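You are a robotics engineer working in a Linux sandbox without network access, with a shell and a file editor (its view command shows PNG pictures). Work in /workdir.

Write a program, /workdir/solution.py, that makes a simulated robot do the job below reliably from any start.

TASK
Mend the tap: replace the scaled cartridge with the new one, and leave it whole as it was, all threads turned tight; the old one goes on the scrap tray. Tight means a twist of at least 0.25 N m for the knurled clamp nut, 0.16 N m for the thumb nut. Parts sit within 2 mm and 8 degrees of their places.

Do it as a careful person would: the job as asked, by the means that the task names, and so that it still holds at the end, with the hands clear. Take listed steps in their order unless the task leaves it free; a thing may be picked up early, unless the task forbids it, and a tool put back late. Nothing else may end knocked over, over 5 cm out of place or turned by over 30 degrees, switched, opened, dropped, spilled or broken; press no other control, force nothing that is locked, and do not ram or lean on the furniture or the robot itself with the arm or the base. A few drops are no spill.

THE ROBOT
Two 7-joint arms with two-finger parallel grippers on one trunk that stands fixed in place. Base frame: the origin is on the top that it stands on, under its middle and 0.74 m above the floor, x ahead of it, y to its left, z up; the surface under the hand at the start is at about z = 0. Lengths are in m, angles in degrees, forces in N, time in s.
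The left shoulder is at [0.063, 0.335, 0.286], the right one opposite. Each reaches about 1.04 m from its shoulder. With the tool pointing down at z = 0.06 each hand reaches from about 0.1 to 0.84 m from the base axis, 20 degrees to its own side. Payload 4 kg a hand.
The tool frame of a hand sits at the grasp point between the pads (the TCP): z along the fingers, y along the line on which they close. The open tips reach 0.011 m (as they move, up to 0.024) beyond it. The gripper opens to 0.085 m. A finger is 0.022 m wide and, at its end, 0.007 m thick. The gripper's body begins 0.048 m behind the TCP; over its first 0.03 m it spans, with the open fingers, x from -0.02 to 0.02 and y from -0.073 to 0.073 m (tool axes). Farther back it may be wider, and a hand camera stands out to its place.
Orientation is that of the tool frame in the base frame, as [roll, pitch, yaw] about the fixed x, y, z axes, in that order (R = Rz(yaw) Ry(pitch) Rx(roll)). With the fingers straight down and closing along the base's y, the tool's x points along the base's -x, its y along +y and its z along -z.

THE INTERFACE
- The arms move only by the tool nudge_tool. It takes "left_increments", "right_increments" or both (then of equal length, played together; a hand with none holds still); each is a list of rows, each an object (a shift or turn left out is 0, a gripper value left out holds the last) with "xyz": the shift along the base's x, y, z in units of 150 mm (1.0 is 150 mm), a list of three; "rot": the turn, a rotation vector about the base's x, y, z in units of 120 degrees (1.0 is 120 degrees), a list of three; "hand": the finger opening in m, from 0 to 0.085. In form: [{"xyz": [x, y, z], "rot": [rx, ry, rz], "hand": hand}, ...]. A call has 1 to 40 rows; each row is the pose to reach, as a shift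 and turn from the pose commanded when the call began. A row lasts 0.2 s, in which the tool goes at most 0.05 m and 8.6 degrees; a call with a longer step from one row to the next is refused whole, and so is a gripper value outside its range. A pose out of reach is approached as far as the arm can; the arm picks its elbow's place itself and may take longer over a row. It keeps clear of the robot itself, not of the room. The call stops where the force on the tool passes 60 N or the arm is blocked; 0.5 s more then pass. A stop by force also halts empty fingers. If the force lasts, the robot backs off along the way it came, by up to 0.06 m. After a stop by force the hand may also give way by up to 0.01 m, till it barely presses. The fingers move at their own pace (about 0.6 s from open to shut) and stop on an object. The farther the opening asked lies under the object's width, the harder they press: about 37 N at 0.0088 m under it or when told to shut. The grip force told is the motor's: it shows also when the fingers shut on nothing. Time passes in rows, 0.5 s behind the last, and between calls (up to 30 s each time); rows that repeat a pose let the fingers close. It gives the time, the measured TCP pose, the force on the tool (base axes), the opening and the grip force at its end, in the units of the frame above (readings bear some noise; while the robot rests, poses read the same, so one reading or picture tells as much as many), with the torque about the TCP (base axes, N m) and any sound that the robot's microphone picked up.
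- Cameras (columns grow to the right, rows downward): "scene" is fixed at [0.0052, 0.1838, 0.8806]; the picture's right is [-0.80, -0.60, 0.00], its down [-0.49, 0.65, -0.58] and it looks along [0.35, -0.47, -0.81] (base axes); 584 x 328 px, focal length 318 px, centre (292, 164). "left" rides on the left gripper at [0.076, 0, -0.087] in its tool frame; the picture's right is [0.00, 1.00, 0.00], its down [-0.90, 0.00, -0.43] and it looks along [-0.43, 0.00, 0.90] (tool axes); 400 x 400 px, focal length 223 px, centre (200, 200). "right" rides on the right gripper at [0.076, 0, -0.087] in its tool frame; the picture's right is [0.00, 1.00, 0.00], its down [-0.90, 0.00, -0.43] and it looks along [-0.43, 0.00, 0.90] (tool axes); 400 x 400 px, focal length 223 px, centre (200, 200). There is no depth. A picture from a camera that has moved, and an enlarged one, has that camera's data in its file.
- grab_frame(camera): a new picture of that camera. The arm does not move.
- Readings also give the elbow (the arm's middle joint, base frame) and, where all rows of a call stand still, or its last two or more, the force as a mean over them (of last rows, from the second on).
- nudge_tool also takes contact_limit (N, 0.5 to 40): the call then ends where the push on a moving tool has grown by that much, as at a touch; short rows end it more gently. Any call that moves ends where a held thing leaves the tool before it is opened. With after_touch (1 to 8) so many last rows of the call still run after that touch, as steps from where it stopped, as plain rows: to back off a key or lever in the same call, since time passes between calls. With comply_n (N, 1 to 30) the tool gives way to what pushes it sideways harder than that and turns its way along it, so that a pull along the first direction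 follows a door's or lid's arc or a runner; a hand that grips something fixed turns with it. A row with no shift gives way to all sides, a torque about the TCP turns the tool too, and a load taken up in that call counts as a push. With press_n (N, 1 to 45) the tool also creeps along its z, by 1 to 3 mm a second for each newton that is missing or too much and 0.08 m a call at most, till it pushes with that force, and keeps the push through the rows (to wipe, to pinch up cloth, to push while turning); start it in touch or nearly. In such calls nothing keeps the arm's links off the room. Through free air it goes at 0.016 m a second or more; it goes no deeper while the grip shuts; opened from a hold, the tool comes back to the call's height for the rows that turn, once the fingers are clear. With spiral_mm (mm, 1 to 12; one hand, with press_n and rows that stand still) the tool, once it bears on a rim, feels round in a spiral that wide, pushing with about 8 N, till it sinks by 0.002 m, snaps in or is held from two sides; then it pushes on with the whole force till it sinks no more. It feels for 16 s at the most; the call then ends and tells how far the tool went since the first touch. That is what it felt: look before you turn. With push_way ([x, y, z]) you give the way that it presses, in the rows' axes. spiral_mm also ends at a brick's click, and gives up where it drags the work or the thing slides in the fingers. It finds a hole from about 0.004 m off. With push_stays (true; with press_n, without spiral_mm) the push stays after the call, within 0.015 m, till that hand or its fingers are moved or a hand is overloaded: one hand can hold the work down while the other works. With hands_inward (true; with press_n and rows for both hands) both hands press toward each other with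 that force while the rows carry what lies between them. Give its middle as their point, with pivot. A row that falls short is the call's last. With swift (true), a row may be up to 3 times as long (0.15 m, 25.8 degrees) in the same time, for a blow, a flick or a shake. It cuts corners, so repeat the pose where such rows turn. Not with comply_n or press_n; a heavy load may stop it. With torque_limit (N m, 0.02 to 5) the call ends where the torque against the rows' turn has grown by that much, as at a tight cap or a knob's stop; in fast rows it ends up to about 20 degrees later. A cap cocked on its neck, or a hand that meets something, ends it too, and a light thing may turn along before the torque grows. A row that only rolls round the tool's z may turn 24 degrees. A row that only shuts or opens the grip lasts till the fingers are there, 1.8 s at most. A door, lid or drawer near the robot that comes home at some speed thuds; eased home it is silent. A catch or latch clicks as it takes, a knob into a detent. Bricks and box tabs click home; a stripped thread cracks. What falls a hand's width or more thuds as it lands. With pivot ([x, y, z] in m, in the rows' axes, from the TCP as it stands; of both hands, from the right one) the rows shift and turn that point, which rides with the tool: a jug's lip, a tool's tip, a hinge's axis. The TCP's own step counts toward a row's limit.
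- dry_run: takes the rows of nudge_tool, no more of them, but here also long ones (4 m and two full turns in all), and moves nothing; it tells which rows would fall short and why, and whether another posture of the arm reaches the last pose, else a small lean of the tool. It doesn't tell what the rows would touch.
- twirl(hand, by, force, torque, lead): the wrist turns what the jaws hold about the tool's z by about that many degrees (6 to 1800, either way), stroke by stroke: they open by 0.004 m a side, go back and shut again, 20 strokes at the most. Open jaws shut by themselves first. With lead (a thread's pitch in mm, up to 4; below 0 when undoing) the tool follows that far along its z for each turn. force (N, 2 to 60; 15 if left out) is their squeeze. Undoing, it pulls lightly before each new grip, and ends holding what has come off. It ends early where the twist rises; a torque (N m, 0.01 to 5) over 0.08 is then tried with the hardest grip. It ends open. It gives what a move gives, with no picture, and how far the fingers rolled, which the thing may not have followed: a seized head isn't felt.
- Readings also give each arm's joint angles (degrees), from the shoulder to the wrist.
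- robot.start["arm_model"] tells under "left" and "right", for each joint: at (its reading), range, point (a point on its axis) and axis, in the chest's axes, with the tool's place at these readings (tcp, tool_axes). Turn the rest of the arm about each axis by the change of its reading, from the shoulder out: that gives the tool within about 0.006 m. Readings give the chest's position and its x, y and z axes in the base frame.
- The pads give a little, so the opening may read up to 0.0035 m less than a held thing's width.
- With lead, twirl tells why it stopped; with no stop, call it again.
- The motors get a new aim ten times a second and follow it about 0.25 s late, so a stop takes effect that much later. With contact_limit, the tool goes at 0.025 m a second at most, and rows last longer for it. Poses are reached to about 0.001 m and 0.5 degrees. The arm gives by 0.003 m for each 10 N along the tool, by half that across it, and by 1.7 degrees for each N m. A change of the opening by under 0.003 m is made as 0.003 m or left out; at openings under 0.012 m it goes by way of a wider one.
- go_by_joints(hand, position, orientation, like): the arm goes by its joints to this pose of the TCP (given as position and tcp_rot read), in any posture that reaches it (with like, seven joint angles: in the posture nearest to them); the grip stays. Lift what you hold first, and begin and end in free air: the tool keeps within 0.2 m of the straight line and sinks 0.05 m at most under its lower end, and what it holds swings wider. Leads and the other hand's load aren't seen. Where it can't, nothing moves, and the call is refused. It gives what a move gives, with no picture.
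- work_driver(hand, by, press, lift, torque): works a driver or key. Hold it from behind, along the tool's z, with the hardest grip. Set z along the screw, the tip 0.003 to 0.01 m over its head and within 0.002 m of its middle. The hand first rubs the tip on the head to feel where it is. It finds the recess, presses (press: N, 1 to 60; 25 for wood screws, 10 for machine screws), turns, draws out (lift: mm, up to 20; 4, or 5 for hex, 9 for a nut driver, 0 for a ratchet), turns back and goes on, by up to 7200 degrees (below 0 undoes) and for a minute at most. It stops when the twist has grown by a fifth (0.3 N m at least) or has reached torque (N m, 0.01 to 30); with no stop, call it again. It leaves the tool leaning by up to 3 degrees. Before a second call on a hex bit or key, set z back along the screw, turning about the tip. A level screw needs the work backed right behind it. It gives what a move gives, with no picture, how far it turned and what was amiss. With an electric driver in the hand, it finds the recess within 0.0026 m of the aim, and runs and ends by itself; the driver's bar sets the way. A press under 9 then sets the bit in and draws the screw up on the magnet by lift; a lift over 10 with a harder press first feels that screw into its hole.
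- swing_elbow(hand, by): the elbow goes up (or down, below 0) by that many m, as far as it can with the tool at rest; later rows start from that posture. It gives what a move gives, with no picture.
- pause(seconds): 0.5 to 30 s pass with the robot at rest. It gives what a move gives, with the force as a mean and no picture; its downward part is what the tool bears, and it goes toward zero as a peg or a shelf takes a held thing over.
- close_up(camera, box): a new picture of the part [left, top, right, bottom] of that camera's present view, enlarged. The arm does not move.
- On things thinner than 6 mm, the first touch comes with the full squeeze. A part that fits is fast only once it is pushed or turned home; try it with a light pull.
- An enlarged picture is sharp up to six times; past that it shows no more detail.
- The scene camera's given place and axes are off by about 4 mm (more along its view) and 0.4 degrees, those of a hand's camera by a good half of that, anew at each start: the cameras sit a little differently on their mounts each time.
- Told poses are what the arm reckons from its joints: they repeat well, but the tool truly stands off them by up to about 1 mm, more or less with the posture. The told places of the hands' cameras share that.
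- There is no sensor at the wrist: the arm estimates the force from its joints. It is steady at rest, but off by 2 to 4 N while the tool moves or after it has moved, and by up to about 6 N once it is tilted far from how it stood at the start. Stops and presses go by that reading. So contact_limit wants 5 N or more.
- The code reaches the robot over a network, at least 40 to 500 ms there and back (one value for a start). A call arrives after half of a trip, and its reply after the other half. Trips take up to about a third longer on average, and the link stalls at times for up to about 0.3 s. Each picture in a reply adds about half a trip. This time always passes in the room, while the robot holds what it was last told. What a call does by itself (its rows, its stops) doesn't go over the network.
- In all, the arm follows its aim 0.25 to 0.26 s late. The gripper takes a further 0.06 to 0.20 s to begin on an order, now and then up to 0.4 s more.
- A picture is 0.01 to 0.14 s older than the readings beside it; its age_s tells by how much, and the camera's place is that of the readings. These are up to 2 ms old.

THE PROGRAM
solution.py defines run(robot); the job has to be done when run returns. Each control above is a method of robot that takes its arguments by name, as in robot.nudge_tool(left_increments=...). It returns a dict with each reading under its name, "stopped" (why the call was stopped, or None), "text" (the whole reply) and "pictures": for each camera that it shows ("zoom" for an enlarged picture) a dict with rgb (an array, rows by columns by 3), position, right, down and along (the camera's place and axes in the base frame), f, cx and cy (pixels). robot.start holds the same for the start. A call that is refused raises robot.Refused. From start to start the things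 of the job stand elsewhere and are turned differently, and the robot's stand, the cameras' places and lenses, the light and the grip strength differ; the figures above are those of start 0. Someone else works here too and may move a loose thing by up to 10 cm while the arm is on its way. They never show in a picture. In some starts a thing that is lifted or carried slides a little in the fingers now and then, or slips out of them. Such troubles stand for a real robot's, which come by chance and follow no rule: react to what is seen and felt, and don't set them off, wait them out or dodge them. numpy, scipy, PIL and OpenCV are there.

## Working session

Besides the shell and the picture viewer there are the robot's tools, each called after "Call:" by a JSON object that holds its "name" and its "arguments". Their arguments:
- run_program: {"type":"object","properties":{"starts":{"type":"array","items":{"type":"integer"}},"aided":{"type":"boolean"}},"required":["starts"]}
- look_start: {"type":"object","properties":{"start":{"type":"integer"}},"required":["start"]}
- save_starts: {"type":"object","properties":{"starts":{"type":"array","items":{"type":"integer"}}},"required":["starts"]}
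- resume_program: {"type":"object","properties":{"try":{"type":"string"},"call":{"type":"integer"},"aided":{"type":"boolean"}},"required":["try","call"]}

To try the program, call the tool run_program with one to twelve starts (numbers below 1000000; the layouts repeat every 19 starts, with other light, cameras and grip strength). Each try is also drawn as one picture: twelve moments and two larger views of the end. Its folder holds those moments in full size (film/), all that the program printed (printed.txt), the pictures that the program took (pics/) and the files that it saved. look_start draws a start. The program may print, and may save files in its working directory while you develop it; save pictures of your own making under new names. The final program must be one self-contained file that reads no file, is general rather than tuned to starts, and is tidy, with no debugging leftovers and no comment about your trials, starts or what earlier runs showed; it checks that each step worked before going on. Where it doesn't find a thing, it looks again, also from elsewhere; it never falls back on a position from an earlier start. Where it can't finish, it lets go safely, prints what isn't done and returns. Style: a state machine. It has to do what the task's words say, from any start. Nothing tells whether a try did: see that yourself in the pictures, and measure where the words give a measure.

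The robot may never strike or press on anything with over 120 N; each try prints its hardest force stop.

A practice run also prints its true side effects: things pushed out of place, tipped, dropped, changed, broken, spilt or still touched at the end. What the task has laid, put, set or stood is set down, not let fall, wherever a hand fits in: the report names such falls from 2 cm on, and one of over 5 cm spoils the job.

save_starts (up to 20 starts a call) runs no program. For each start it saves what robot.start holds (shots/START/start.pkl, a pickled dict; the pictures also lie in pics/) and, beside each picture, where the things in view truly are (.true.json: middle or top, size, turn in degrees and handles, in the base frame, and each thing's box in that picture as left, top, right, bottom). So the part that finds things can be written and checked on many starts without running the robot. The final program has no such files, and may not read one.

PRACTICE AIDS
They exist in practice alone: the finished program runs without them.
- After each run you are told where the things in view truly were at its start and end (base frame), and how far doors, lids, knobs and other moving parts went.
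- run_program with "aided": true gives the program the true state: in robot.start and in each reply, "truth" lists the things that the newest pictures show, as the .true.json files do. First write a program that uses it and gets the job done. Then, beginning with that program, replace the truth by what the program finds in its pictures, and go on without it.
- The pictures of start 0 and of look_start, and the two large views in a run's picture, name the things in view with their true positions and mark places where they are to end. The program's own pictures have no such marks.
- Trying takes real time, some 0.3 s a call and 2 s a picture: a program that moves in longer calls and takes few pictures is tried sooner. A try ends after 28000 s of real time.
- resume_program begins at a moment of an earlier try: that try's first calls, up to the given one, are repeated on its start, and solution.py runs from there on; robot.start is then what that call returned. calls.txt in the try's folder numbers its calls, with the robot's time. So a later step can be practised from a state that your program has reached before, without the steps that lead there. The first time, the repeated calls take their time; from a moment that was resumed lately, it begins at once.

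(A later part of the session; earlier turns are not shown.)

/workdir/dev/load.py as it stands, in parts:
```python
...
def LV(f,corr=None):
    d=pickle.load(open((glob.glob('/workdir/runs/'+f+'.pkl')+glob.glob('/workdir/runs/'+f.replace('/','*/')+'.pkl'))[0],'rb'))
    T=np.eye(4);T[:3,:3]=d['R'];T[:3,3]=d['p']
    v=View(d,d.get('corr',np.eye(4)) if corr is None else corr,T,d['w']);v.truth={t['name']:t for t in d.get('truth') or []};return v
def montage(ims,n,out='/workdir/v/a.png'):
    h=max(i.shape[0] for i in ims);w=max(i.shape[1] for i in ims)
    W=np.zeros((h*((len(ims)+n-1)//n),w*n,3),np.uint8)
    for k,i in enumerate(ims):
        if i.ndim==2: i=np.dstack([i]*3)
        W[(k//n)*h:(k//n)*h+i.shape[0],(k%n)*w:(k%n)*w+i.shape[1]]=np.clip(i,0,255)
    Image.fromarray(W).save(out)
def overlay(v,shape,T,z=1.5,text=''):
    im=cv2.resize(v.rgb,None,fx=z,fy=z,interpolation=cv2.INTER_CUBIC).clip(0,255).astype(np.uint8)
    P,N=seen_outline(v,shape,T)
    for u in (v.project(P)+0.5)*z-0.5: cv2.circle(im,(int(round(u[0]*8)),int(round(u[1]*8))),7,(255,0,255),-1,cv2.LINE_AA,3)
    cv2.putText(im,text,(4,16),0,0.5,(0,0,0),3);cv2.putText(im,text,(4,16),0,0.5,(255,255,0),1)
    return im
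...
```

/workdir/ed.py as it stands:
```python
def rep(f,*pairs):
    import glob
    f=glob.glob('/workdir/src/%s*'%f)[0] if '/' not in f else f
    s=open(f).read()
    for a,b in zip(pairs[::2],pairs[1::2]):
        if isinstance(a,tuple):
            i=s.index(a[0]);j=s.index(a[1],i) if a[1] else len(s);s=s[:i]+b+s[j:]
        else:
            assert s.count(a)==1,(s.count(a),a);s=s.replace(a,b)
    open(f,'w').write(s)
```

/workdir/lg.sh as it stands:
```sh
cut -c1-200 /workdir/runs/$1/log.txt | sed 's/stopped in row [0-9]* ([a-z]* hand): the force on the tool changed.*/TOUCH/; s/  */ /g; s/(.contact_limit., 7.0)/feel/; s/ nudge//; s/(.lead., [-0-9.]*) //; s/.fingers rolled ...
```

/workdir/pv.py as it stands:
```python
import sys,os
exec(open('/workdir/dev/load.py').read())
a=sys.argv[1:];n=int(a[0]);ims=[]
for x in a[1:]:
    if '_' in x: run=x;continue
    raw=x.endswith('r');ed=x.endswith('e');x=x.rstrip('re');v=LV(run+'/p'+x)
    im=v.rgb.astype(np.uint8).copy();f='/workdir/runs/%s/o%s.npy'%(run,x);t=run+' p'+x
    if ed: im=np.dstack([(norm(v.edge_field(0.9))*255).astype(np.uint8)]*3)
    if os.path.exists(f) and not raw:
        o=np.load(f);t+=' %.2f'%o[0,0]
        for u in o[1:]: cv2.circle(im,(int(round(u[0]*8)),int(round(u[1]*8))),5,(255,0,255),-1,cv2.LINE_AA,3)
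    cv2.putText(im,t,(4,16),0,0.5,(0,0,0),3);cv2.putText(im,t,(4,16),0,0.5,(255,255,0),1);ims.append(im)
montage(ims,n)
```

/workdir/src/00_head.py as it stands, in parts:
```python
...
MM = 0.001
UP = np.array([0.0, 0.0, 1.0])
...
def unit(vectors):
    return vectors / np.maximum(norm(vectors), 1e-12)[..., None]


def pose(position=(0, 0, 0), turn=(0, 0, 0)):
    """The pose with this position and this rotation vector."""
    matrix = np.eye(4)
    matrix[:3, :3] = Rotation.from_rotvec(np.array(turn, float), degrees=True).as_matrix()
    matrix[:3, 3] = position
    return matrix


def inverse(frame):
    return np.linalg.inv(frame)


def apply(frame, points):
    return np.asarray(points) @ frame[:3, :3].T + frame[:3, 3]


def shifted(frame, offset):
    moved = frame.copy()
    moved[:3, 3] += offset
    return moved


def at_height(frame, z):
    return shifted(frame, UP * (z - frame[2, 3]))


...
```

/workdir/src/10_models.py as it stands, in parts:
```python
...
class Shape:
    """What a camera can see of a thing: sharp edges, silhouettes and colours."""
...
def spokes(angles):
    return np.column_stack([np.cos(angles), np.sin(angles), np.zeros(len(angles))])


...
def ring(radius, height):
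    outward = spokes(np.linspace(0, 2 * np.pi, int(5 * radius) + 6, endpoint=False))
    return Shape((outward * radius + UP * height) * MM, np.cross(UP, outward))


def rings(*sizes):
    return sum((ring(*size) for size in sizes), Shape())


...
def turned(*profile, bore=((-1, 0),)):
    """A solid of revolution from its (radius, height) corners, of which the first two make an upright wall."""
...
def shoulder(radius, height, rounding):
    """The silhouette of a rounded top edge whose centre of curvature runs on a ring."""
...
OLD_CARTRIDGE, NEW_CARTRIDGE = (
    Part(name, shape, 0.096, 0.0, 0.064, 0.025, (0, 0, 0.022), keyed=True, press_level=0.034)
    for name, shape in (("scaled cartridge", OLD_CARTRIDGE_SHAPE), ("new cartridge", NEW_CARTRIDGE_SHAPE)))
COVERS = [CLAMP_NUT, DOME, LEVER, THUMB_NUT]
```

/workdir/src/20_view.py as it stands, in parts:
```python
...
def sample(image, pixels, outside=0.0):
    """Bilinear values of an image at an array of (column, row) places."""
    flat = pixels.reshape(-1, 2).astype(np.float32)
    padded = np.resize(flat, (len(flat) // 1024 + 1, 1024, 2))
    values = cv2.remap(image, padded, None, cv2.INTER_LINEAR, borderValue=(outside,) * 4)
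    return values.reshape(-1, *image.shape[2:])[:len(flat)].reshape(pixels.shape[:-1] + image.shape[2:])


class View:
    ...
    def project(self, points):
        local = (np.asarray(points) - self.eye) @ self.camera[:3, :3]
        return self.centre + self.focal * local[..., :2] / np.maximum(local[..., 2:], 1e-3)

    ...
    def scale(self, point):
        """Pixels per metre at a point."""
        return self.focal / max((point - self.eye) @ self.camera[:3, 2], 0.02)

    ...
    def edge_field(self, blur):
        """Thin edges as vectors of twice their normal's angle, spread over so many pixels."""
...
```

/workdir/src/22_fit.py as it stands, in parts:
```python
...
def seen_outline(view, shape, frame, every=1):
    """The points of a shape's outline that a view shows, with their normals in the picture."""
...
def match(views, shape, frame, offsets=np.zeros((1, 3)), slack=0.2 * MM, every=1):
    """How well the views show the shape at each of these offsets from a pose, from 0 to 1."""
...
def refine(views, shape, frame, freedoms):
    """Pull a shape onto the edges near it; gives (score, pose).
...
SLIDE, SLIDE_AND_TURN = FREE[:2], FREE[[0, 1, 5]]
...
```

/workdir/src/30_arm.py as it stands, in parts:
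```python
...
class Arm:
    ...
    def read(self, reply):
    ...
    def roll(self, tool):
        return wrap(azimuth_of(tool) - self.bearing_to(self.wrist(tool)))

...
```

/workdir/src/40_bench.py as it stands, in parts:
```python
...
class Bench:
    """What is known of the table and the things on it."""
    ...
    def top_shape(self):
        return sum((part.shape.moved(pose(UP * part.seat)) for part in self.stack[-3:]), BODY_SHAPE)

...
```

```bash
cd /workdir && sh lg.sh 025_start1 | grep -c dry; sh lg.sh 025_start1 | grep dry | cut -c1-140| sed 's/[0-9.]\+/N/g' | sort | uniq -c | sort -rn | head -4; sh lg.sh 025_start1 | grep '==' | tr '\n' ' '; sh lg.sh 025_start1 | tail -9; echo; sh lg.sh 025_start2 | tail -10; echo; sh lg.sh 025_start3 | tail -25 | head -16; echo; sh lg.sh 025_start6 | grep -v dry | grep -B6 -A1 TROUBLE | head -9;  sh lg.sh 025_start6 | grep '==' | tr '\n' ' '
```

```text
320
    134  dry left hand would fall short: row N, N, N (row N: the arm would meet the other arm; short by N m and N degrees; no clear post
     89  dry left hand would fall short: row N, N, N (row N: the arm would meet the other arm; short by N m and N degrees; no clear postu
     35  dry left hand would fall short: row N, N, N, N (row N: the arm would meet the other arm; short by N m and N degrees; no clear p
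     29  dry left hand would fall short: row N, N (row N: the arm would meet the other arm; short by N m and N degrees; no clear posture
== #0 t0 find_tap  == #10 t32 calibrate  == #31 t55 chart  == #37 t67 search new cartridge == #46 t91 take_off thumb nut == #109 t246 put_down thumb nut == #119 t258 take_off lever == #131 t275 put_down lever == #141 t288 take_off dome cover == #162 t329 put_down dome cover == #172 t344 search dome cover == #181 t355 take_off clamp nut == #229 t472 put_down clamp nut == #239 t485 take_off scaled cartridge == #593 t611 put_down scaled cartridge == #603 t627 fetch new cartridge == #616 t642 set_on new cartridge == #632 t662 fasten new cartridge == #638 t671 fetch clamp nut == #659 t689 set_on clamp nut == #673 t708 fasten clamp nut == #691 t820 fetch dome cover == #696 t827 search dome cover == #705 t838 fetch dome cover == #710 t843 search dome cover == #719 t854 fetch dome cover == #724 t858 search dome cover == #733 t870 fetch dome cover == #738 t874 search dome cover == #747 t886 fetch dome cover == #752 t890 search dome cover == #761 t901 fetch dome cover == #766 t906 search dome cover == #775 t917 fetch dome cover == #780 t921 search dome cover == #789 t932 fetch dome cover == #794 t937 search dome cover == #803 t948 fetch dome cover == #815 t962 set_on dome cover == #831 t984 fasten dome cover == #845 t1006 fetch lever == #858 t1019 set_on lever == #873 t1040 recover lever == #873 t1040 set_on lever == #888 t1059 recover lever == #888 t1059 set_on lever == #888 t1059 recover lever
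== #888 t1059 set_on lever
 check_tap hunt p[113] 0.42 [209.5 -88.3 1.3] y-178.6 l0.0 0.2s
 check_tap fit p[114] 0.25 [209.8 -87.8 1.3] y-178.6 l0.0 1.3s
 locate_tap hunt p[115, 116, 117] 0.41 [211.4 -90.5 1.3] y-178.6 l0.0 2.2s
 check_tap hunt p[118] 0.43 [209.3 -88.3 1.3] y-178.6 l0.0 0.2s
 check_tap fit p[119] 0.26 [209.8 -87.8 1.3] y-178.6 l0.0 1.4s
!! TROUBLE the tap does not look as it should
END cpu 94

== #171 t335 recover dome cover
== #176 t347 take_off dome cover
 check_tap hunt p[33] 0.64 [331.7 177.8 1.5] y135.1 l0.0 0.2s
 check_tap fit p[34] 0.47 [330.8 178.1 1.5] y135.1 l0.0 1.3s
 #184 l feel [350.2 183.5 45.2] F [-0.3 1.4 3.3] M0.46 w85.2 TOUCH
 #185 l ('press_n', 40) ('push_stays', True) [350.2 183.3 44.8] F [-3.8 4.3 39.1] M0.54 w85.6 
 check_tap fit p[35] 0.42 [330.8 178.2 1.5] y135.1 l0.0 1.3s
 #189 r feel [329.2 178.7 169.7] F [-2. 0.6 -1.7] M-0.12 w63.6 TOUCH
!! TROUBLE the fingers met something on their way down
END cpu 41

 #79 r ('torque_limit', 0.7) [258.1 210.1 179.7] F [-2.9 0.4 -0.8] M0.02 w24.4 
 #87 r ('torque_limit', 0.7) [258.5 210.2 181.1] F [ 0. -0.9 -1.2] M-0.03 w24.0 
 #95 r ('torque_limit', 0.7) [258.2 210.4 181.1] F [-2.4 0.7 -1.6] M0.03 w24.8 
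 #103 r ('torque_limit', 0.7) [258.6 210.5 182.7] F [2.5 0.9 1.2] M-0.05 w24.8 
== #106 t211 put_down thumb nut
 check_grip fit p[20] 0.37 [256.8 209.9 191.5] y60.2 l0.8 0.2s
 grip [ 0. 0. 26.63] pitch 0.0 spin -130.0 -> [ 0.85 -0. 27.2 ] pitch -0.0 spin -130.0 True
 #109 r [316.5 50. 94. ] F [-0.4 2.1 -2.3] M0.07 w0.0 stopped in row 16 (right hand): the held thing left the tool; the comm 
!! TROUBLE it slipped out of the fingers
== #109 t215 recover thumb nut
== #111 t219 search thumb nut
 search hunt p[21] 0.37 [255. 35.4 0. ] y-5.3 l0.0 0.2s
 search fit p[22, 23] 0.21 [256.4 36. 1.8] y-29.3 l0.0 0.6s
!! TROUBLE it was not found
== #120 t230 recover thumb nut
== #122 t234 search thumb nut

 check_tap hunt p[37] 0.67 [ 258.9 -187. 0.5] y-179.4 l0.0 0.2s
 check_tap fit p[38] 0.39 [ 258.8 -188.8 0.5] y-179.4 l0.0 0.6s
 #244 r feel [ 269.7 -205.9 45.3] F [-0.3 1. 0.1] M-0.01 w85.2 TOUCH
 #245 r ('press_n', 40) ('push_stays', True) [ 269.5 -205.9 44.9] F [ 2.1 1.2 41. ] M-0.09 w85.5 
 check_tap fit p[39] 0.35 [ 258.5 -189.5 0.5] y-179.4 l0.0 0.6s
 #359 l feel [ 266.3 -190.9 156.7] F [-0.4 -0.5 0.9] M-0.05 w41.1 TOUCH
!! TROUBLE the fingers met something on their way down
== #359 t531 recover scaled cartridge
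--
== #0 t0 find_tap  == #10 t30 calibrate  == #37 t59 chart  == #43 t71 search new cartridge == #52 t93 take_off thumb nut == #114 t245 put_down thumb nut == #124 t261 take_off lever == #136 t279 put_down lever == #146 t292 take_off dome cover == #165 t331 put_down dome cover == #177 t353 take_off clamp nut == #225 t472 put_down clamp nut == #236 t490 take_off scaled cartridge == #359 t531 recover scaled cartridge == #364 t543 take_off scaled cartridge == #485 t582 recover scaled cartridge == #490 t594 take_off scaled cartridge == #781 t675 put_down scaled cartridge == #791 t694 fetch scaled cartridge == #817 t717 put_down scaled cartridge == #827 t734 fetch new cartridge == #838 t748 set_on new cartridge == #853 t765 fasten new cartridge == #859 t773 fetch clamp nut == #898 t792 set_on clamp nut == #912 t814 fasten clamp nut == #930 t928 fetch dome cover == #972 t954 set_on dome cover == #988 t979 fasten dome cover == #1002 t1000 fetch lever == #1015 t1015 set_on lever == #1029 t1033 fasten lever == #1035 t1040 fetch thumb nut == #1062 t1058 set_on thumb nut == #1076 t1074 fasten thumb nut == #1095 t1206 inspect  
```

```bash
cd /workdir && sh lg.sh 025_start1 | grep -A5 '== #691' | grep -v dry; ls runs/025_start2/film | tail -3; python pv.py 4 025_start1 114 114r 62 62r 025_start3 22 22r 23 23e
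```

```text
== #691 t820 fetch dome cover
 check_place fit p[60] 0.36 [360.2 135. 0. ] y27.4 l0.0 0.2s
== #696 t827 search dome cover
 search hunt p[61] 0.29 [359.9 135.3 0. ] y-2.6 l0.0 0.2s
 search fit p[62, 63] 0.51 [360.3 135. 1.1] y45.4 l0.0 0.6s
== #705 t838 fetch dome cover
09_260s.png
10_322s.png
11_368s.png
```

View /workdir/v/a.png

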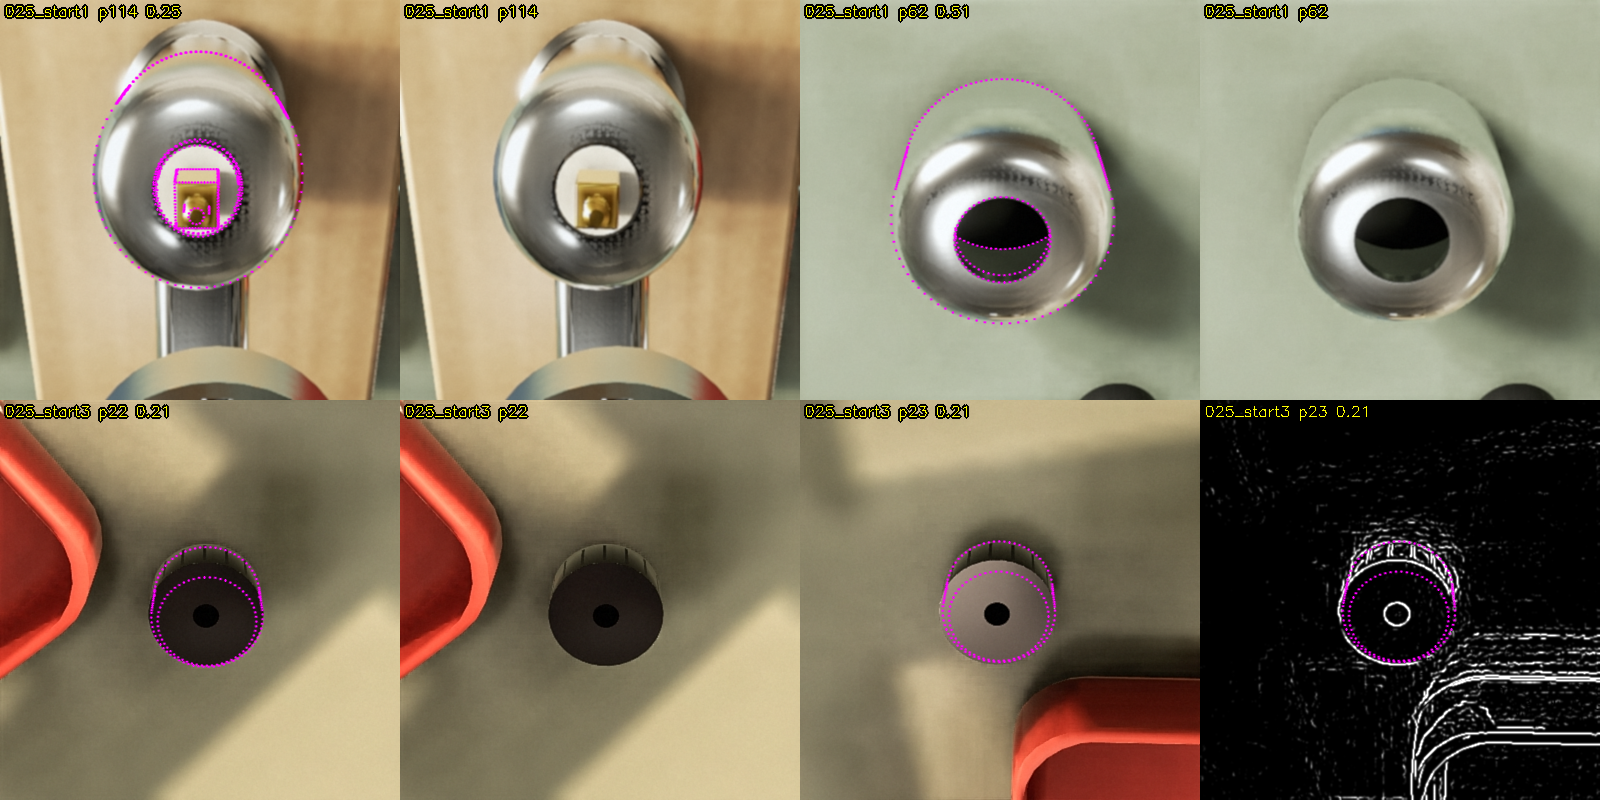

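View /workdir/runs/025_start2/film.png

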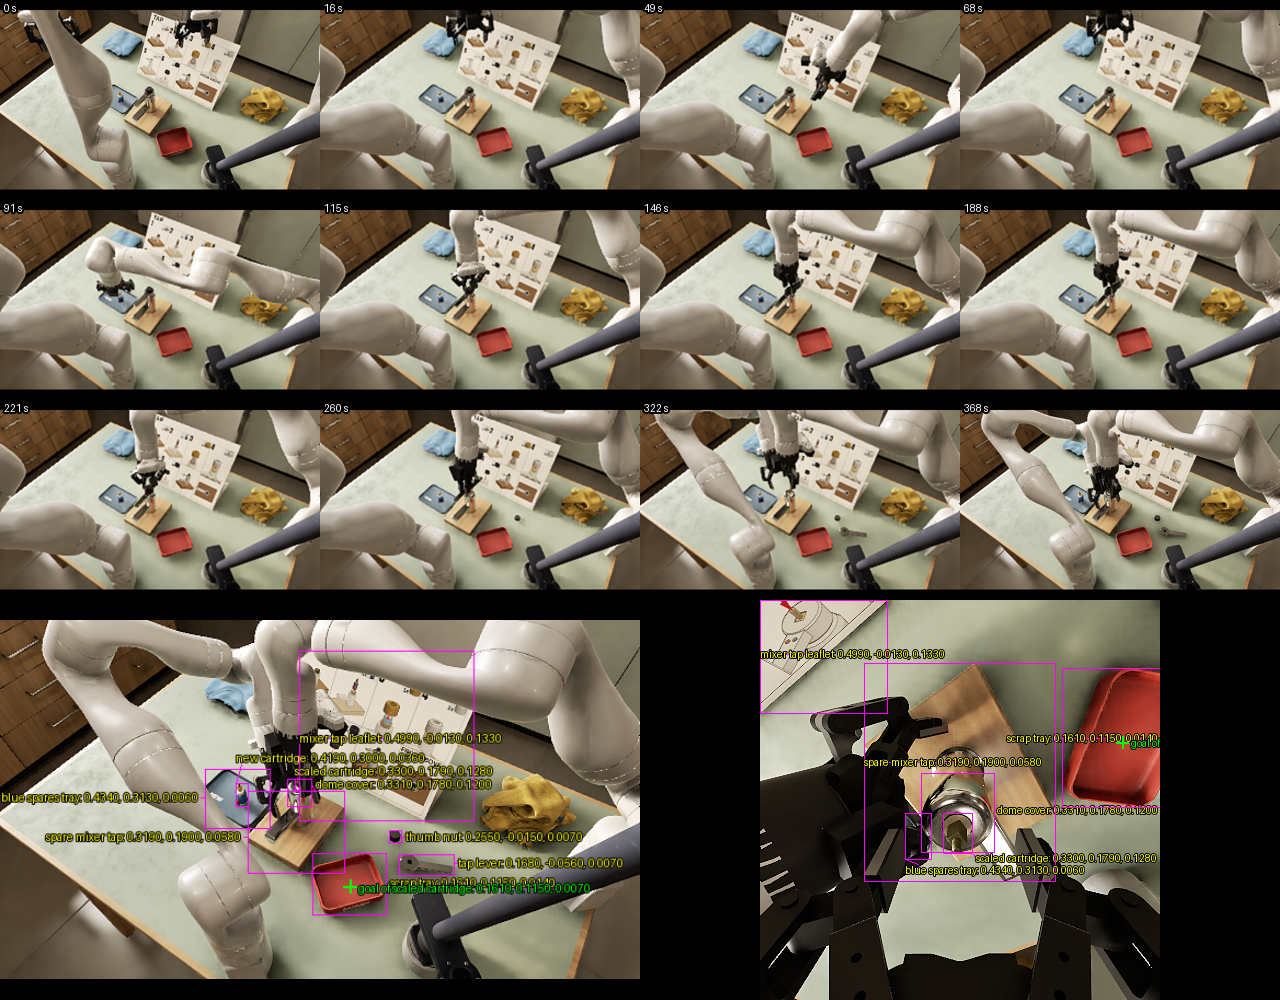

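```bash
cd /workdir && for r in 1 2 6; do grep ' grip \|camera_corr' runs/025_start$r/log.txt | sed 's/  */ /g; s/spin/s/g; s/pitch/p/g; s/calibrate camera_correction//'; done; cat > dev/fits.py <<'E'
import re
def fits(pattern):
    out=[]
    for f in sorted(glob.glob('/workdir/runs/%s/log.txt'%pattern)):
        run=f.split('/')[-2];st=None
        for l in open(f):
            if l.startswith('=='): w=l.split();st=(w[3],' '.join(w[4:]))
            m=re.match(r'\s+(\w+) (fit|hunt) p\[([\d, ]+)\] ([\d.]+) \[([^\]]+)\] y(\S+) l(\S+)',l)
            if m: out.append(dict(run=run,state=st[0],part=st[1],fn=m[1],kind=m[2],pics=[run+'/p'+x.strip() for x in m[3].split(',')],score=float(m[4]),T=pose(np.array(m[5].split(),float)*MM,UP*float(m[6])),lean=float(m[7])))
    return out
E
cat > dev/sc.py <<'E'
exec(open('/workdir/dev/load.py').read());exec(open('/workdir/dev/fits.py').read())
from collections import defaultdict
D=defaultdict(list)
for p in sys.argv[1:]:
  for f in fits(p): D[(f['fn'],f['kind'])+((f['state'] if f['fn']=='check_tap' else '',f['part']) if f['kind']=='fit' else ())].append(f['score'])
for k in sorted(D): print(*k,len(D[k]),np.percentile(D[k],[0,20,50,100]).round(2))
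E
python dev/sc.py '02[345]*'
```

```text
  n7 [-0.47 1.74 -0.7 ] [ 0.21 -0.1 -0.11] dots [179.82 -90.24 153.6 ] mis 0.08 0.0s
 grip [-0. 0. 26.63] p -0.0 s 11.1 -> [ 0.76 0. 27.16] p -2.3 s 11.1 True
 grip [34.29 0. 23.81] p -10.0 s -180.0 -> [34.27 -0.46 23.52] p -13.0 s -179.5 True
 grip [-0.17 0. 32.1 ] p -0.3 s 32.3 -> [ 0.24 -0. 32.35] p -0.3 s 32.3 True
 grip [-0. 0. 26.64] p 0.0 s 11.3 -> [-0.18 0. 26.53] p 0.0 s 11.3 True
 grip [-5.97 0. 47.89] p 10.1 s 112.4 -> [-5.62 -0.04 48.1 ] p 10.1 s 112.6 True
 grip [-0.08 0. 46.2 ] p -0.1 s -115.4 -> [-1.29 -0.26 45.54] p -0.1 s -112.7 True
 grip [-0.13 0. 27.3 ] p -0.1 s 11.4 -> [ 0.16 0. 26.02] p -0.0 s 11.4 True
 grip [ 0.15 0. 32.9 ] p -0.1 s -169.4 -> [-0.19 -0. 32.69] p -0.1 s -169.4 True
  n8 [ 0.63 0.36 -0.07] [0.37 0.08 0.06] dots [311.12 197.93 153.76] mis 0.15 0.1s
 grip [ 0. 0. 26.63] p 0.0 s -167.5 -> [ 0.17 0. 26.74] p 0.0 s -167.5 True
 grip [35.18 0. 23.95] p -9.9 s -180.0 -> [35.31 -0.4 23.83] p -13.1 s -179.7 True
  n9 [0.35 0.32 2.59] [-0.03 0.28 0.03] dots [ 230.43 -189.91 152.77] mis 0.12 0.0s
 grip [-0. 0. 26.63] p 0.0 s 9.8 -> [-0.14 0. 26.54] p 0.0 s 9.8 True
 grip [34.79 0. 24.16] p -10.0 s -180.0 -> [35.97 0. 24.09] p -12.1 s 179.8 True
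 grip [ 0.2 0. 33.03] p 0.0 s 29.9 -> [ 0.13 -0. 32.99] p 0.0 s 29.9 True
 grip [-0. 0. 26.64] p -0.0 s 9.9 -> [-0.34 -0. 26.42] p -0.0 s 9.9 True
 grip [-0.15 0. 46.14] p 0.2 s 30.3 -> [ 0.11 -0.61 46.28] p 0.2 s 27.8 True
 grip [-12.16 0. 47.97] p 20.4 s 91.3 -> [-12.24 0.03 47.92] p 20.4 s 90.2 True
 grip [-0.11 0. 46. ] p -0.1 s -124.4 -> [-0.64 -0.41 45.7 ] p -0.1 s -123.6 True
 grip [ 0.24 0. 27.3 ] p -0.4 s 9.6 -> [ 1.53 0. 26.43] p -0.2 s 9.6 True
 grip [-0.58 0. 32.3 ] p -0.2 s 29.6 -> [-0.48 0. 32.37] p -0.2 s 29.6 True
 grip [32.53 0. 23.71] p -9.8 s 180.0 -> [33.82 -0.45 23.43] p -9.3 s -179.9 True
 grip [ 0.1 0. 26.5] p -0.1 s 9.8 -> [ 0.28 -0. 26.62] p -0.1 s 9.8 True
check_grip fit  clamp nut 6 [0.51 0.53 0.58 0.68]
check_grip fit  dome cover 6 [0.3  0.4  0.44 0.61]
check_grip fit  lever 6 [0.63 0.64 0.69 0.69]
check_grip fit  new cartridge 3 [0.44 0.49 0.56 0.58]
check_grip fit  scaled cartridge 5 [0.39 0.41 0.49 0.51]
check_grip fit  thumb nut 7 [0.34 0.37 0.51 0.54]
check_place fit  clamp nut 6 [0.4  0.46 0.63 0.67]
check_place fit  dome cover 14 [0.36 0.38 0.38 0.62]
check_place fit  lever 7 [0.48 0.52 0.59 0.63]
check_place fit  new cartridge 3 [0.49 0.57 0.68 0.7 ]
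check_place fit  scaled cartridge 7 [0.38 0.42 0.59 0.63]
check_place fit  thumb nut 6 [0.39 0.42 0.46 0.6 ]
check_tap fit set_on clamp nut 3 [0.53 0.59 0.69 0.69]
check_tap fit set_on dome cover 3 [0.51 0.57 0.65 0.67]
check_tap fit set_on lever 8 [0.25 0.26 0.27 0.51]
check_tap fit set_on new cartridge 3 [0.5  0.57 0.68 0.69]
check_tap fit set_on thumb nut 2 [0.45 0.46 0.48 0.51]
check_tap fit take_off clamp nut 3 [0.51 0.55 0.62 0.67]
check_tap fit take_off dome cover 12 [0.42 0.42 0.47 0.52]
check_tap fit take_off lever 4 [0.33 0.36 0.38 0.39]
check_tap fit take_off scaled cartridge 11 [0.3  0.31 0.38 0.62]
check_tap fit take_off thumb nut 5 [0.4  0.43 0.47 0.53]
check_tap hunt 43 [0.41 0.5  0.59 0.67]
find_fixture hunt 8 [0.27 0.35 0.45 0.64]
find_tap hunt 8 [0.44 0.49 0.55 0.6 ]
locate_tap hunt 4 [0.39 0.4  0.4  0.62]
measure fit  clamp nut 3 [0.54 0.58 0.64 0.66]
measure fit  dome cover 3 [0.44 0.47 0.51 0.51]
measure fit  lever 2 [0.59 0.6  0.61 0.63]
measure fit  new cartridge 3 [0.53 0.57 0.62 0.64]
measure fit  thumb nut 2 [0.49 0.51 0.53 0.57]
search fit  dome cover 9 [0.51 0.53 0.53 0.54]
search fit  new cartridge 4 [0.5  0.52 0.55 0.66]
search fit  thumb nut 3 [0.18 0.19 0.21 0.23]
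search hunt 16 [0.29 0.29 0.31 0.56]
```

```bash
cd /workdir && python - <<'E'
from ed import rep
rep('10','''of which the first two make an upright wall."""''','''of which the first two make its steep wall."""''',
'''    levels = np.arange(heights[0] + 0.6, heights[1], 1.2)[:, None, None] * UP
''','''    levels = np.arange(heights[0] + 0.6, heights[1], 1.2)[:, None, None]
''','''        points = (spokes(np.arctan2(eye[1], eye[0]) + [-spread, spread]) * radii[0] + levels).reshape(-1, 3)
''','''        sides = spokes(np.arctan2(eye[1], eye[0]) + [-spread, spread])
        points = (sides * np.interp(levels, heights, radii) + levels * UP).reshape(-1, 3)
''')
E
cat > dev/m5.py <<'E'
exec(open('/workdir/dev/load.py').read());exec(open('/workdir/dev/fits.py').read())
from multiprocessing import Pool
F=fits('02[345]*')
def dome(r,r2,rho,hc,rh,hh,hl):
    return turned((r,0),(r2,hc),(r2-rho*0.134,hc+rho/2),(r2-rho/2,hc+rho*.866),(rh,max(hh,hc+rho*.87)),bore=((20.5,32),(rh,32.4)))+rings((r,0),(rh,hh),(rh,hl))+shoulder(r2-rho,hc,rho)
def thumb(r,r2,hs,rt,h): return turned((r,0),(r2,hs),(rt,h))+rings((r,0),(rt,h))+shoulder(r2-0.1,hs,0.1)
def clamp(r,hs,rt,rh,hl): return turned((r,0),(r,hs),(rt,25),bore=((16.5,hl-.1),(rh,hl)))+rings((r,0),(rt,25),(rh,25),(rh,hl))+shoulder(r-0.1,hs,0.1)
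J={'dome cover':(dome,[23.5,23,9.5,26.5,9.7,35.5,32.4]),'thumb nut':(thumb,[12.1,12.1,11.5,10.6,13.6]),'clamp nut':(clamp,[20.1,22.5,18.7,9.4,22])}
def job(k):
    f,x=J[k];x=np.array(x,float);S={}
    for g in F:
        if g['part']==k and g['fn']=='check_place': S[g['run'],g['state']]=g
    V=[LV(g['pics'][0]) for g in S.values()];Ts=[at_height(g['T'],{'1':.0013,'2':.0015}.get(g['run'][-1],.0004)) for g in S.values()]
    for it in range(3):
        Ts=[refine([v],f(*x),T,SLIDE)[1] for v,T in zip(V,Ts)]
        sc=lambda x:(lambda sh:np.mean([match([v],sh,t,slack=0.1*MM)[0] for v,t in zip(V,Ts)]))(f(*x))
        if it==0: print(k,sc(x))
        for i in range(len(x)):
            x=max([x+np.eye(len(x))[i]*d for d in np.array([0,-1,1,-2,2,-4,4,-3,3])*(0.3,0.15,0.07)[it]],key=sc)
    print(k,len(V),round(sc(x),3),dict(zip(f.__code__.co_varnames,x.round(2).tolist())),[round(match([v],f(*x),t)[0],2) for v,t in zip(V,Ts)])
    return [overlay(V[i],f(*x),Ts[i],1) for i in (0,2)]
montage(sum(Pool(3).map(job,list(J)),[])[:4],4)
E
python dev/m5.py | sed 's/np.float64//g'
```

```text
clamp nut 0.5800187791023222
clamp nut 6 0.628 {'r': 20.25, 'hs': 22.5, 'rt': 18.77, 'rh': 9.33, 'hl': 22.13} [(0.7), (0.7), (0.62), (0.62), (0.69), (0.7)]
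thumb nut 0.39642608637258253
thumb nut 6 0.585 {'r': 12.1, 'r2': 12.47, 'hs': 10.54, 'rt': 10.45, 'h': 14.35} [(0.64), (0.61), (0.6), (0.6), (0.62), (0.63)]
```

View /workdir/v/a.png

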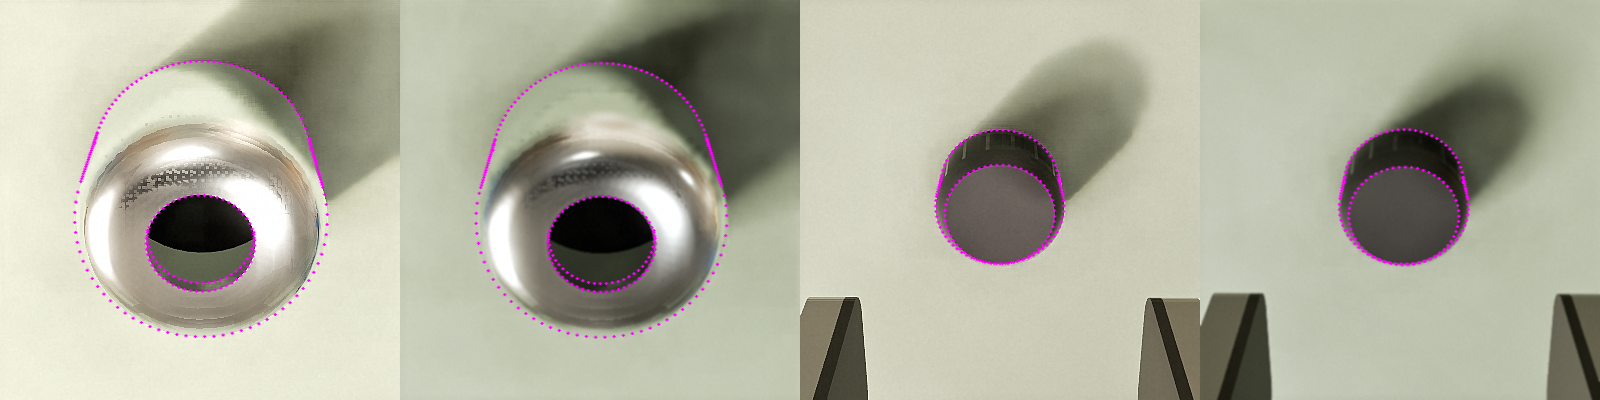

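```bash
cd /workdir && python - <<'E'
from ed import rep
rep('10',('THUMB_NUT_SHAPE =','HANDLE ='),'''THUMB_NUT_SHAPE = (turned((12.2, 0), (12.4, 10.6), (10.5, 14.2)) + rings((12.2, 0), (10.5, 14.2), (2.7, 0))
                   + shoulder(12.3, 10.6, 0.1) + painted("black", rings((12.4, 5), (12, 12), (1.5, -0.1))))
''',
'def painted(','''def mirrored_horizon(radius, height, rounding):
    """The line on a polished shoulder where the mirror image of the table ends."""
    core = ring(radius, height)
    slopes = np.radians(np.arange(0, 90, 0.5))[:, None]
    normals = np.cross(core.tangents, UP)[:, None] * np.cos(slopes) + UP * np.sin(slopes)

    def line(eye):
        rays = unit(core.points - eye)[:, None]
        rising = rays[..., 2] - 2 * (rays * normals).sum(-1) * normals[..., 2] > -0.08
        points = core.points + rounding * MM * normals[np.arange(len(rays)), rising.argmax(1)]
        return points, unit(np.roll(points, -1, 0) - np.roll(points, 1, 0))

    return Shape(silhouettes=[line])


def painted(''','shoulder(14, 26.8, 9.5))','shoulder(14, 26.8, 9.5) + mirrored_horizon(14, 26.8, 9.5))',
'(20.1, 0), (20.1, 22.5)','(20.2, 0), (20.2, 22.5)','rings((20.1, 0),','rings((20.2, 0),','shoulder(20, 22.5','shoulder(20.1, 22.5','(20.2, 16)','(20.3, 16)')
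E
cat > dev/rel.py <<'E'
exec(open('/workdir/dev/load.py').read());exec(open('/workdir/dev/fits.py').read())
from collections import defaultdict
F=sum((fits(p) for p in sys.argv[1:]),[]);P={p.name:p for p in COVERS+[OLD_CARTRIDGE,NEW_CARTRIDGE]}
def shape_of(f):
    p=P.get(f['part'])
    if f['fn']!='check_tap': return p.shape,f['fn']+' '+p.name
    b=Bench();full=[OLD_CARTRIDGE if f['state']=='take_off' else NEW_CARTRIDGE]+COVERS
    b.stack=full[:full.index(p)+(f['state']=='take_off')]
    return b.top_shape(),'tap '+(b.stack[-1].name if b.stack else 'bare')
R=defaultdict(lambda:defaultdict(list));S=defaultdict(list);seen=set()
for f in F:
    if f['kind']!='fit' or not(f['fn']=='check_tap' or f['part']=='dome cover' and f['fn']=='check_place'): continue
    sh,k=shape_of(f)
    if (k,f['run'],f['state']) in seen: continue
    seen.add((k,f['run'],f['state']))
    v=LV(f['pics'][0]);s,T=refine([v],sh,f['T'],SLIDE);S[k].append(s);eye=apply(inverse(T),v.eye)
    r=np.hypot(*sh.points[:,:2].T)/MM;isring=np.abs((sh.points[:,:2]*sh.tangents[:,:2]).sum(1))+np.abs(sh.tangents[:,2])<1e-9
    names=['r%.1f z%.1f'%(a,z/MM) if q else ('line z%d'%(z/MM) if a<7 and abs(t)<.5 else 'vert' if a<7 else 'other') for a,z,q,t in zip(r,sh.points[:,2],isring,sh.tangents[:,2])]
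    G={n:Shape(sh.points[np.array(names)==n],sh.tangents[np.array(names)==n],solids=sh.solids) for n in set(names)}
    for i,x in enumerate(sh.silhouettes):
        p=x(np.array([.08,0,.3]))[0];G['s%d r%.0f z%.0f'%(i,np.hypot(*p[:,:2].T).mean()/MM,p[:,2].mean()/MM)]=Shape(silhouettes=[x],solids=sh.solids)
    for n,g in G.items():
        p,N=seen_outline(v,g,T)
        if len(p)>3:
            e=sample(v.edge_field(.2*MM*v.scale(p.mean(0))),v.project(p));R[k][n].append((len(p),(e[:,0]*(N[:,0]**2-N[:,1]**2)+e[:,1]*2*N[:,0]*N[:,1]).mean()))
for k in R:
    print(k,np.round(S[k],2));print('   ','; '.join('%s n%d %.2f'%(n,sum(a for a,b in x)/len(S[k]),np.mean([b for a,b in x])) for n,x in sorted(R[k].items()) if sum(a for a,b in x)/len(S[k])>9))
E
python dev/rel.py '02[345]*'
```

```text
tap thumb nut [0.49 0.43 0.45 0.48 0.54]
    other n77 0.64; r10.5 z166.2 n58 0.64; r12.2 z152.0 n33 0.59; r18.0 z152.0 n83 0.71; r19.4 z138.0 n38 0.43; r19.4 z150.1 n80 0.55; r23.4 z102.0 n41 0.15; r23.5 z102.0 n43 0.19; s0 r23 z96 n20 0.66; s2 r24 z115 n44 0.67; s3 r23 z132 n17 0.64; s4 r21 z135 n34 0.41; s5 r19 z144 n20 0.50; s6 r12 z157 n18 0.86; s7 r12 z163 n35 0.81
tap lever [0.38 0.5  0.33 0.38 0.39 0.44]
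    line z138 n33 0.22; line z152 n64 0.51; other n82 0.52; r18.0 z152.0 n96 0.53; r19.4 z138.0 n33 0.45; r19.4 z150.1 n88 0.43; r23.4 z102.0 n37 0.16; r23.5 z102.0 n38 0.18; s0 r23 z96 n13 0.61; s4 r24 z115 n29 0.65; s5 r23 z132 n31 0.53; s6 r21 z135 n40 0.32; s7 r19 z144 n13 0.56
tap dome cover [0.45 0.49 0.41 0.25 0.46 0.49 0.36]
    line z138 n25 0.56; line z151 n52 0.59; r1.5 z160.0 n13 0.42; r23.4 z102.0 n46 0.20; r23.5 z102.0 n47 0.22; r9.0 z130.0 n12 0.54; r9.0 z138.0 n45 0.77; r9.4 z130.0 n10 0.58; r9.4 z133.0 n21 0.58; r9.7 z134.4 n28 0.63; r9.7 z137.5 n48 0.67; s0 r23 z96 n11 0.53; s3 r9 z134 n14 0.74; s4 r2 z155 n12 0.58; s7 r24 z115 n40 0.65; s8 r23 z132 n50 0.55; s9 r21 z135 n76 0.27; vert n34 0.52
check_place dome cover [0.56 0.45 0.35 0.32 0.54 0.52]
    r20.5 z0.0 n14 0.71; r23.5 z0.0 n36 0.65; r9.7 z32.4 n38 0.52; r9.7 z35.5 n54 0.85; s0 r24 z13 n29 0.71; s1 r23 z29 n56 0.33; s2 r21 z33 n76 0.27
tap clamp nut [0.62 0.69 0.53 0.54 0.68 0.7 ]
    line z138 n21 0.67; line z151 n52 0.55; r1.5 z160.0 n13 0.45; r18.7 z133.0 n99 0.71; r20.2 z108.0 n24 0.62; r23.4 z102.0 n84 0.66; r9.0 z130.0 n16 0.54; r9.0 z138.0 n46 0.76; r9.4 z130.0 n31 0.70; r9.4 z133.0 n42 0.80; s0 r23 z96 n10 0.71; s5 r20 z119 n19 0.76; s6 r20 z131 n84 0.74; vert n17 0.68
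tap scaled cartridge [0.62 0.3  0.39]
    line z138 n29 0.40; line z151 n49 0.27; other n78 0.42; r1.5 z160.0 n13 0.07; r12.5 z130.0 n58 0.35; r12.8 z114.8 n31 0.52; r13.6 z116.0 n37 0.71; r15.7 z116.0 n51 0.61; r23.4 z102.0 n104 0.69; r9.0 z130.0 n27 0.41; r9.0 z138.0 n41 0.32; s0 r23 z96 n20 0.65; s1 r16 z108 n20 0.72; s2 r12 z113 n42 0.47; s3 r9 z134 n14 0.30; s4 r2 z155 n12 0.25; vert n34 0.19
tap bare [0.69 0.5  0.69]
    r12.8 z114.8 n63 0.60; r13.6 z116.0 n67 0.88; r15.7 z116.0 n77 0.68; r23.4 z102.0 n123 0.74
tap new cartridge [0.69 0.53 0.69]
    line z138 n18 0.75; line z151 n56 0.66; other n22 0.32; r1.5 z160.0 n13 0.43; r12.5 z130.0 n68 0.81; r13.6 z116.0 n67 0.74; r15.7 z116.0 n77 0.62; r23.4 z102.0 n123 0.77; r9.0 z130.0 n13 0.50; r9.0 z138.0 n51 0.81
```

```bash
cd /workdir && cat > dev/m6.py <<'E'
exec(open('/workdir/dev/load.py').read());exec(open('/workdir/dev/fits.py').read())
F=fits('02[345]*')
for nm,c,dz in (('table',lambda g:g['fn']=='check_place',0),('tap',lambda g:g['fn']=='check_tap' and g['state']=='take_off' and g['kind']=='fit',.102)):
    S={(g['run'],g['state']):g for g in F if g['part']=='dome cover' and c(g)}
    V=[LV(g['pics'][0]) for g in S.values()];Ts=[shifted(g['T'],UP*dz) for g in S.values()]
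    for f in (mirrored_horizon,shoulder):
        r=[(np.mean([match([v],f(R-rho,h-rho,rho),t)[0] for v,t in zip(V,Ts)]),R,h,rho) for R in (22.5,23,23.5,24) for h in (35,35.5,36,37) for rho in (4,5,6,7,8,9,10,12)]
        print(nm,f.__name__,np.round(sorted(r)[::-1][:5],2).tolist())
E
python dev/m6.py; grep -A3 'take_off scaled' runs/025_start1/log.txt | cut -c1-100;  python pv.py 4 025_start6 38 38r 025_start1 39 39r
```

```text
== #239 t485 take_off scaled cartridge
    check_tap hunt p[38] 0.62 [209.  -89.6   1.3] y-178.9 l0.0 0.2s
    check_tap fit p[39] 0.30 [208.5 -88.2   1.3] y-178.9 l0.0 0.7s
    locate_tap hunt p[40, 41, 42] 0.62 [210.9 -91.3   1.3] y-178.6 l0.0 2.2sTraceback (most recent call last):
  File "/workdir/dev/m6.py", line 7, in <module>
    r=[(np.mean([match([v],f(R-rho,h-rho,rho),t)[0] for v,t in zip(V,Ts)]),R,h,rho) for R in (22.5,23,23.5,24) for h in (35,35.5,36,37) for rho in (4,5,6,7,8,9,10,12)]
                 ~~~~~^^^^^^^^^^^^^^^^^^^^^^^^^^
  File "src", line 471, in match
  File "src", line 460, in seen_outline
  File "src", line 159, in outline
  File "src", line 153, in unhidden
    return umr_any(a, axis, dtype, out, keepdims)
numpy.exceptions.AxisError: axis 1 is out of bounds for array of dimension 0
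```

View /workdir/v/a.png

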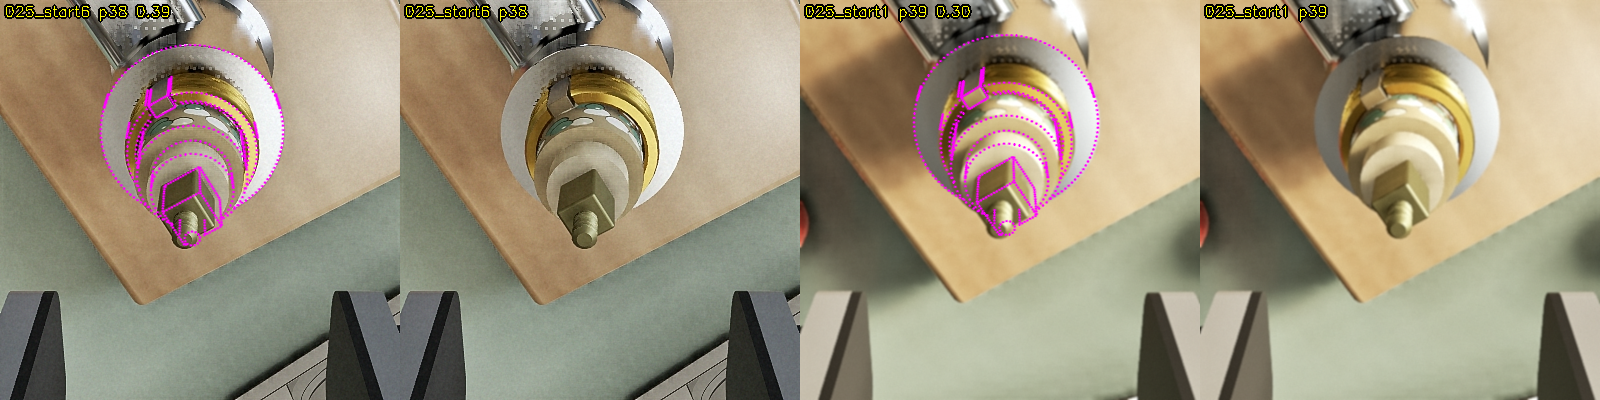

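```bash
cd /workdir && sed -i 's/f(R-rho,h-rho,rho),t/f(R-rho,h-rho,rho)+block(0,1,1,0,1),t/' dev/m6.py && python dev/m6.py
```

```text
table mirrored_horizon [[0.32, 23.0, 35.5, 6.0], [0.31, 23.0, 36.0, 6.0], [0.3, 22.5, 35.0, 4.0], [0.3, 23.0, 35.0, 5.0], [0.3, 23.5, 37.0, 8.0]]
table shoulder [[0.22, 22.5, 35.5, 10.0], [0.22, 22.5, 35.0, 10.0], [0.21, 22.5, 35.0, 9.0], [0.2, 22.5, 36.0, 7.0], [0.2, 22.5, 37.0, 12.0]]
tap mirrored_horizon [[0.28, 23.0, 35.5, 6.0], [0.28, 23.0, 35.0, 5.0], [0.27, 23.5, 35.5, 7.0], [0.26, 23.0, 36.0, 6.0], [0.26, 24.0, 35.5, 8.0]]
tap shoulder [[0.29, 23.5, 35.5, 9.0], [0.29, 24.0, 35.0, 10.0], [0.29, 23.5, 35.0, 8.0], [0.28, 22.5, 35.0, 6.0], [0.27, 23.0, 35.0, 7.0]]
```

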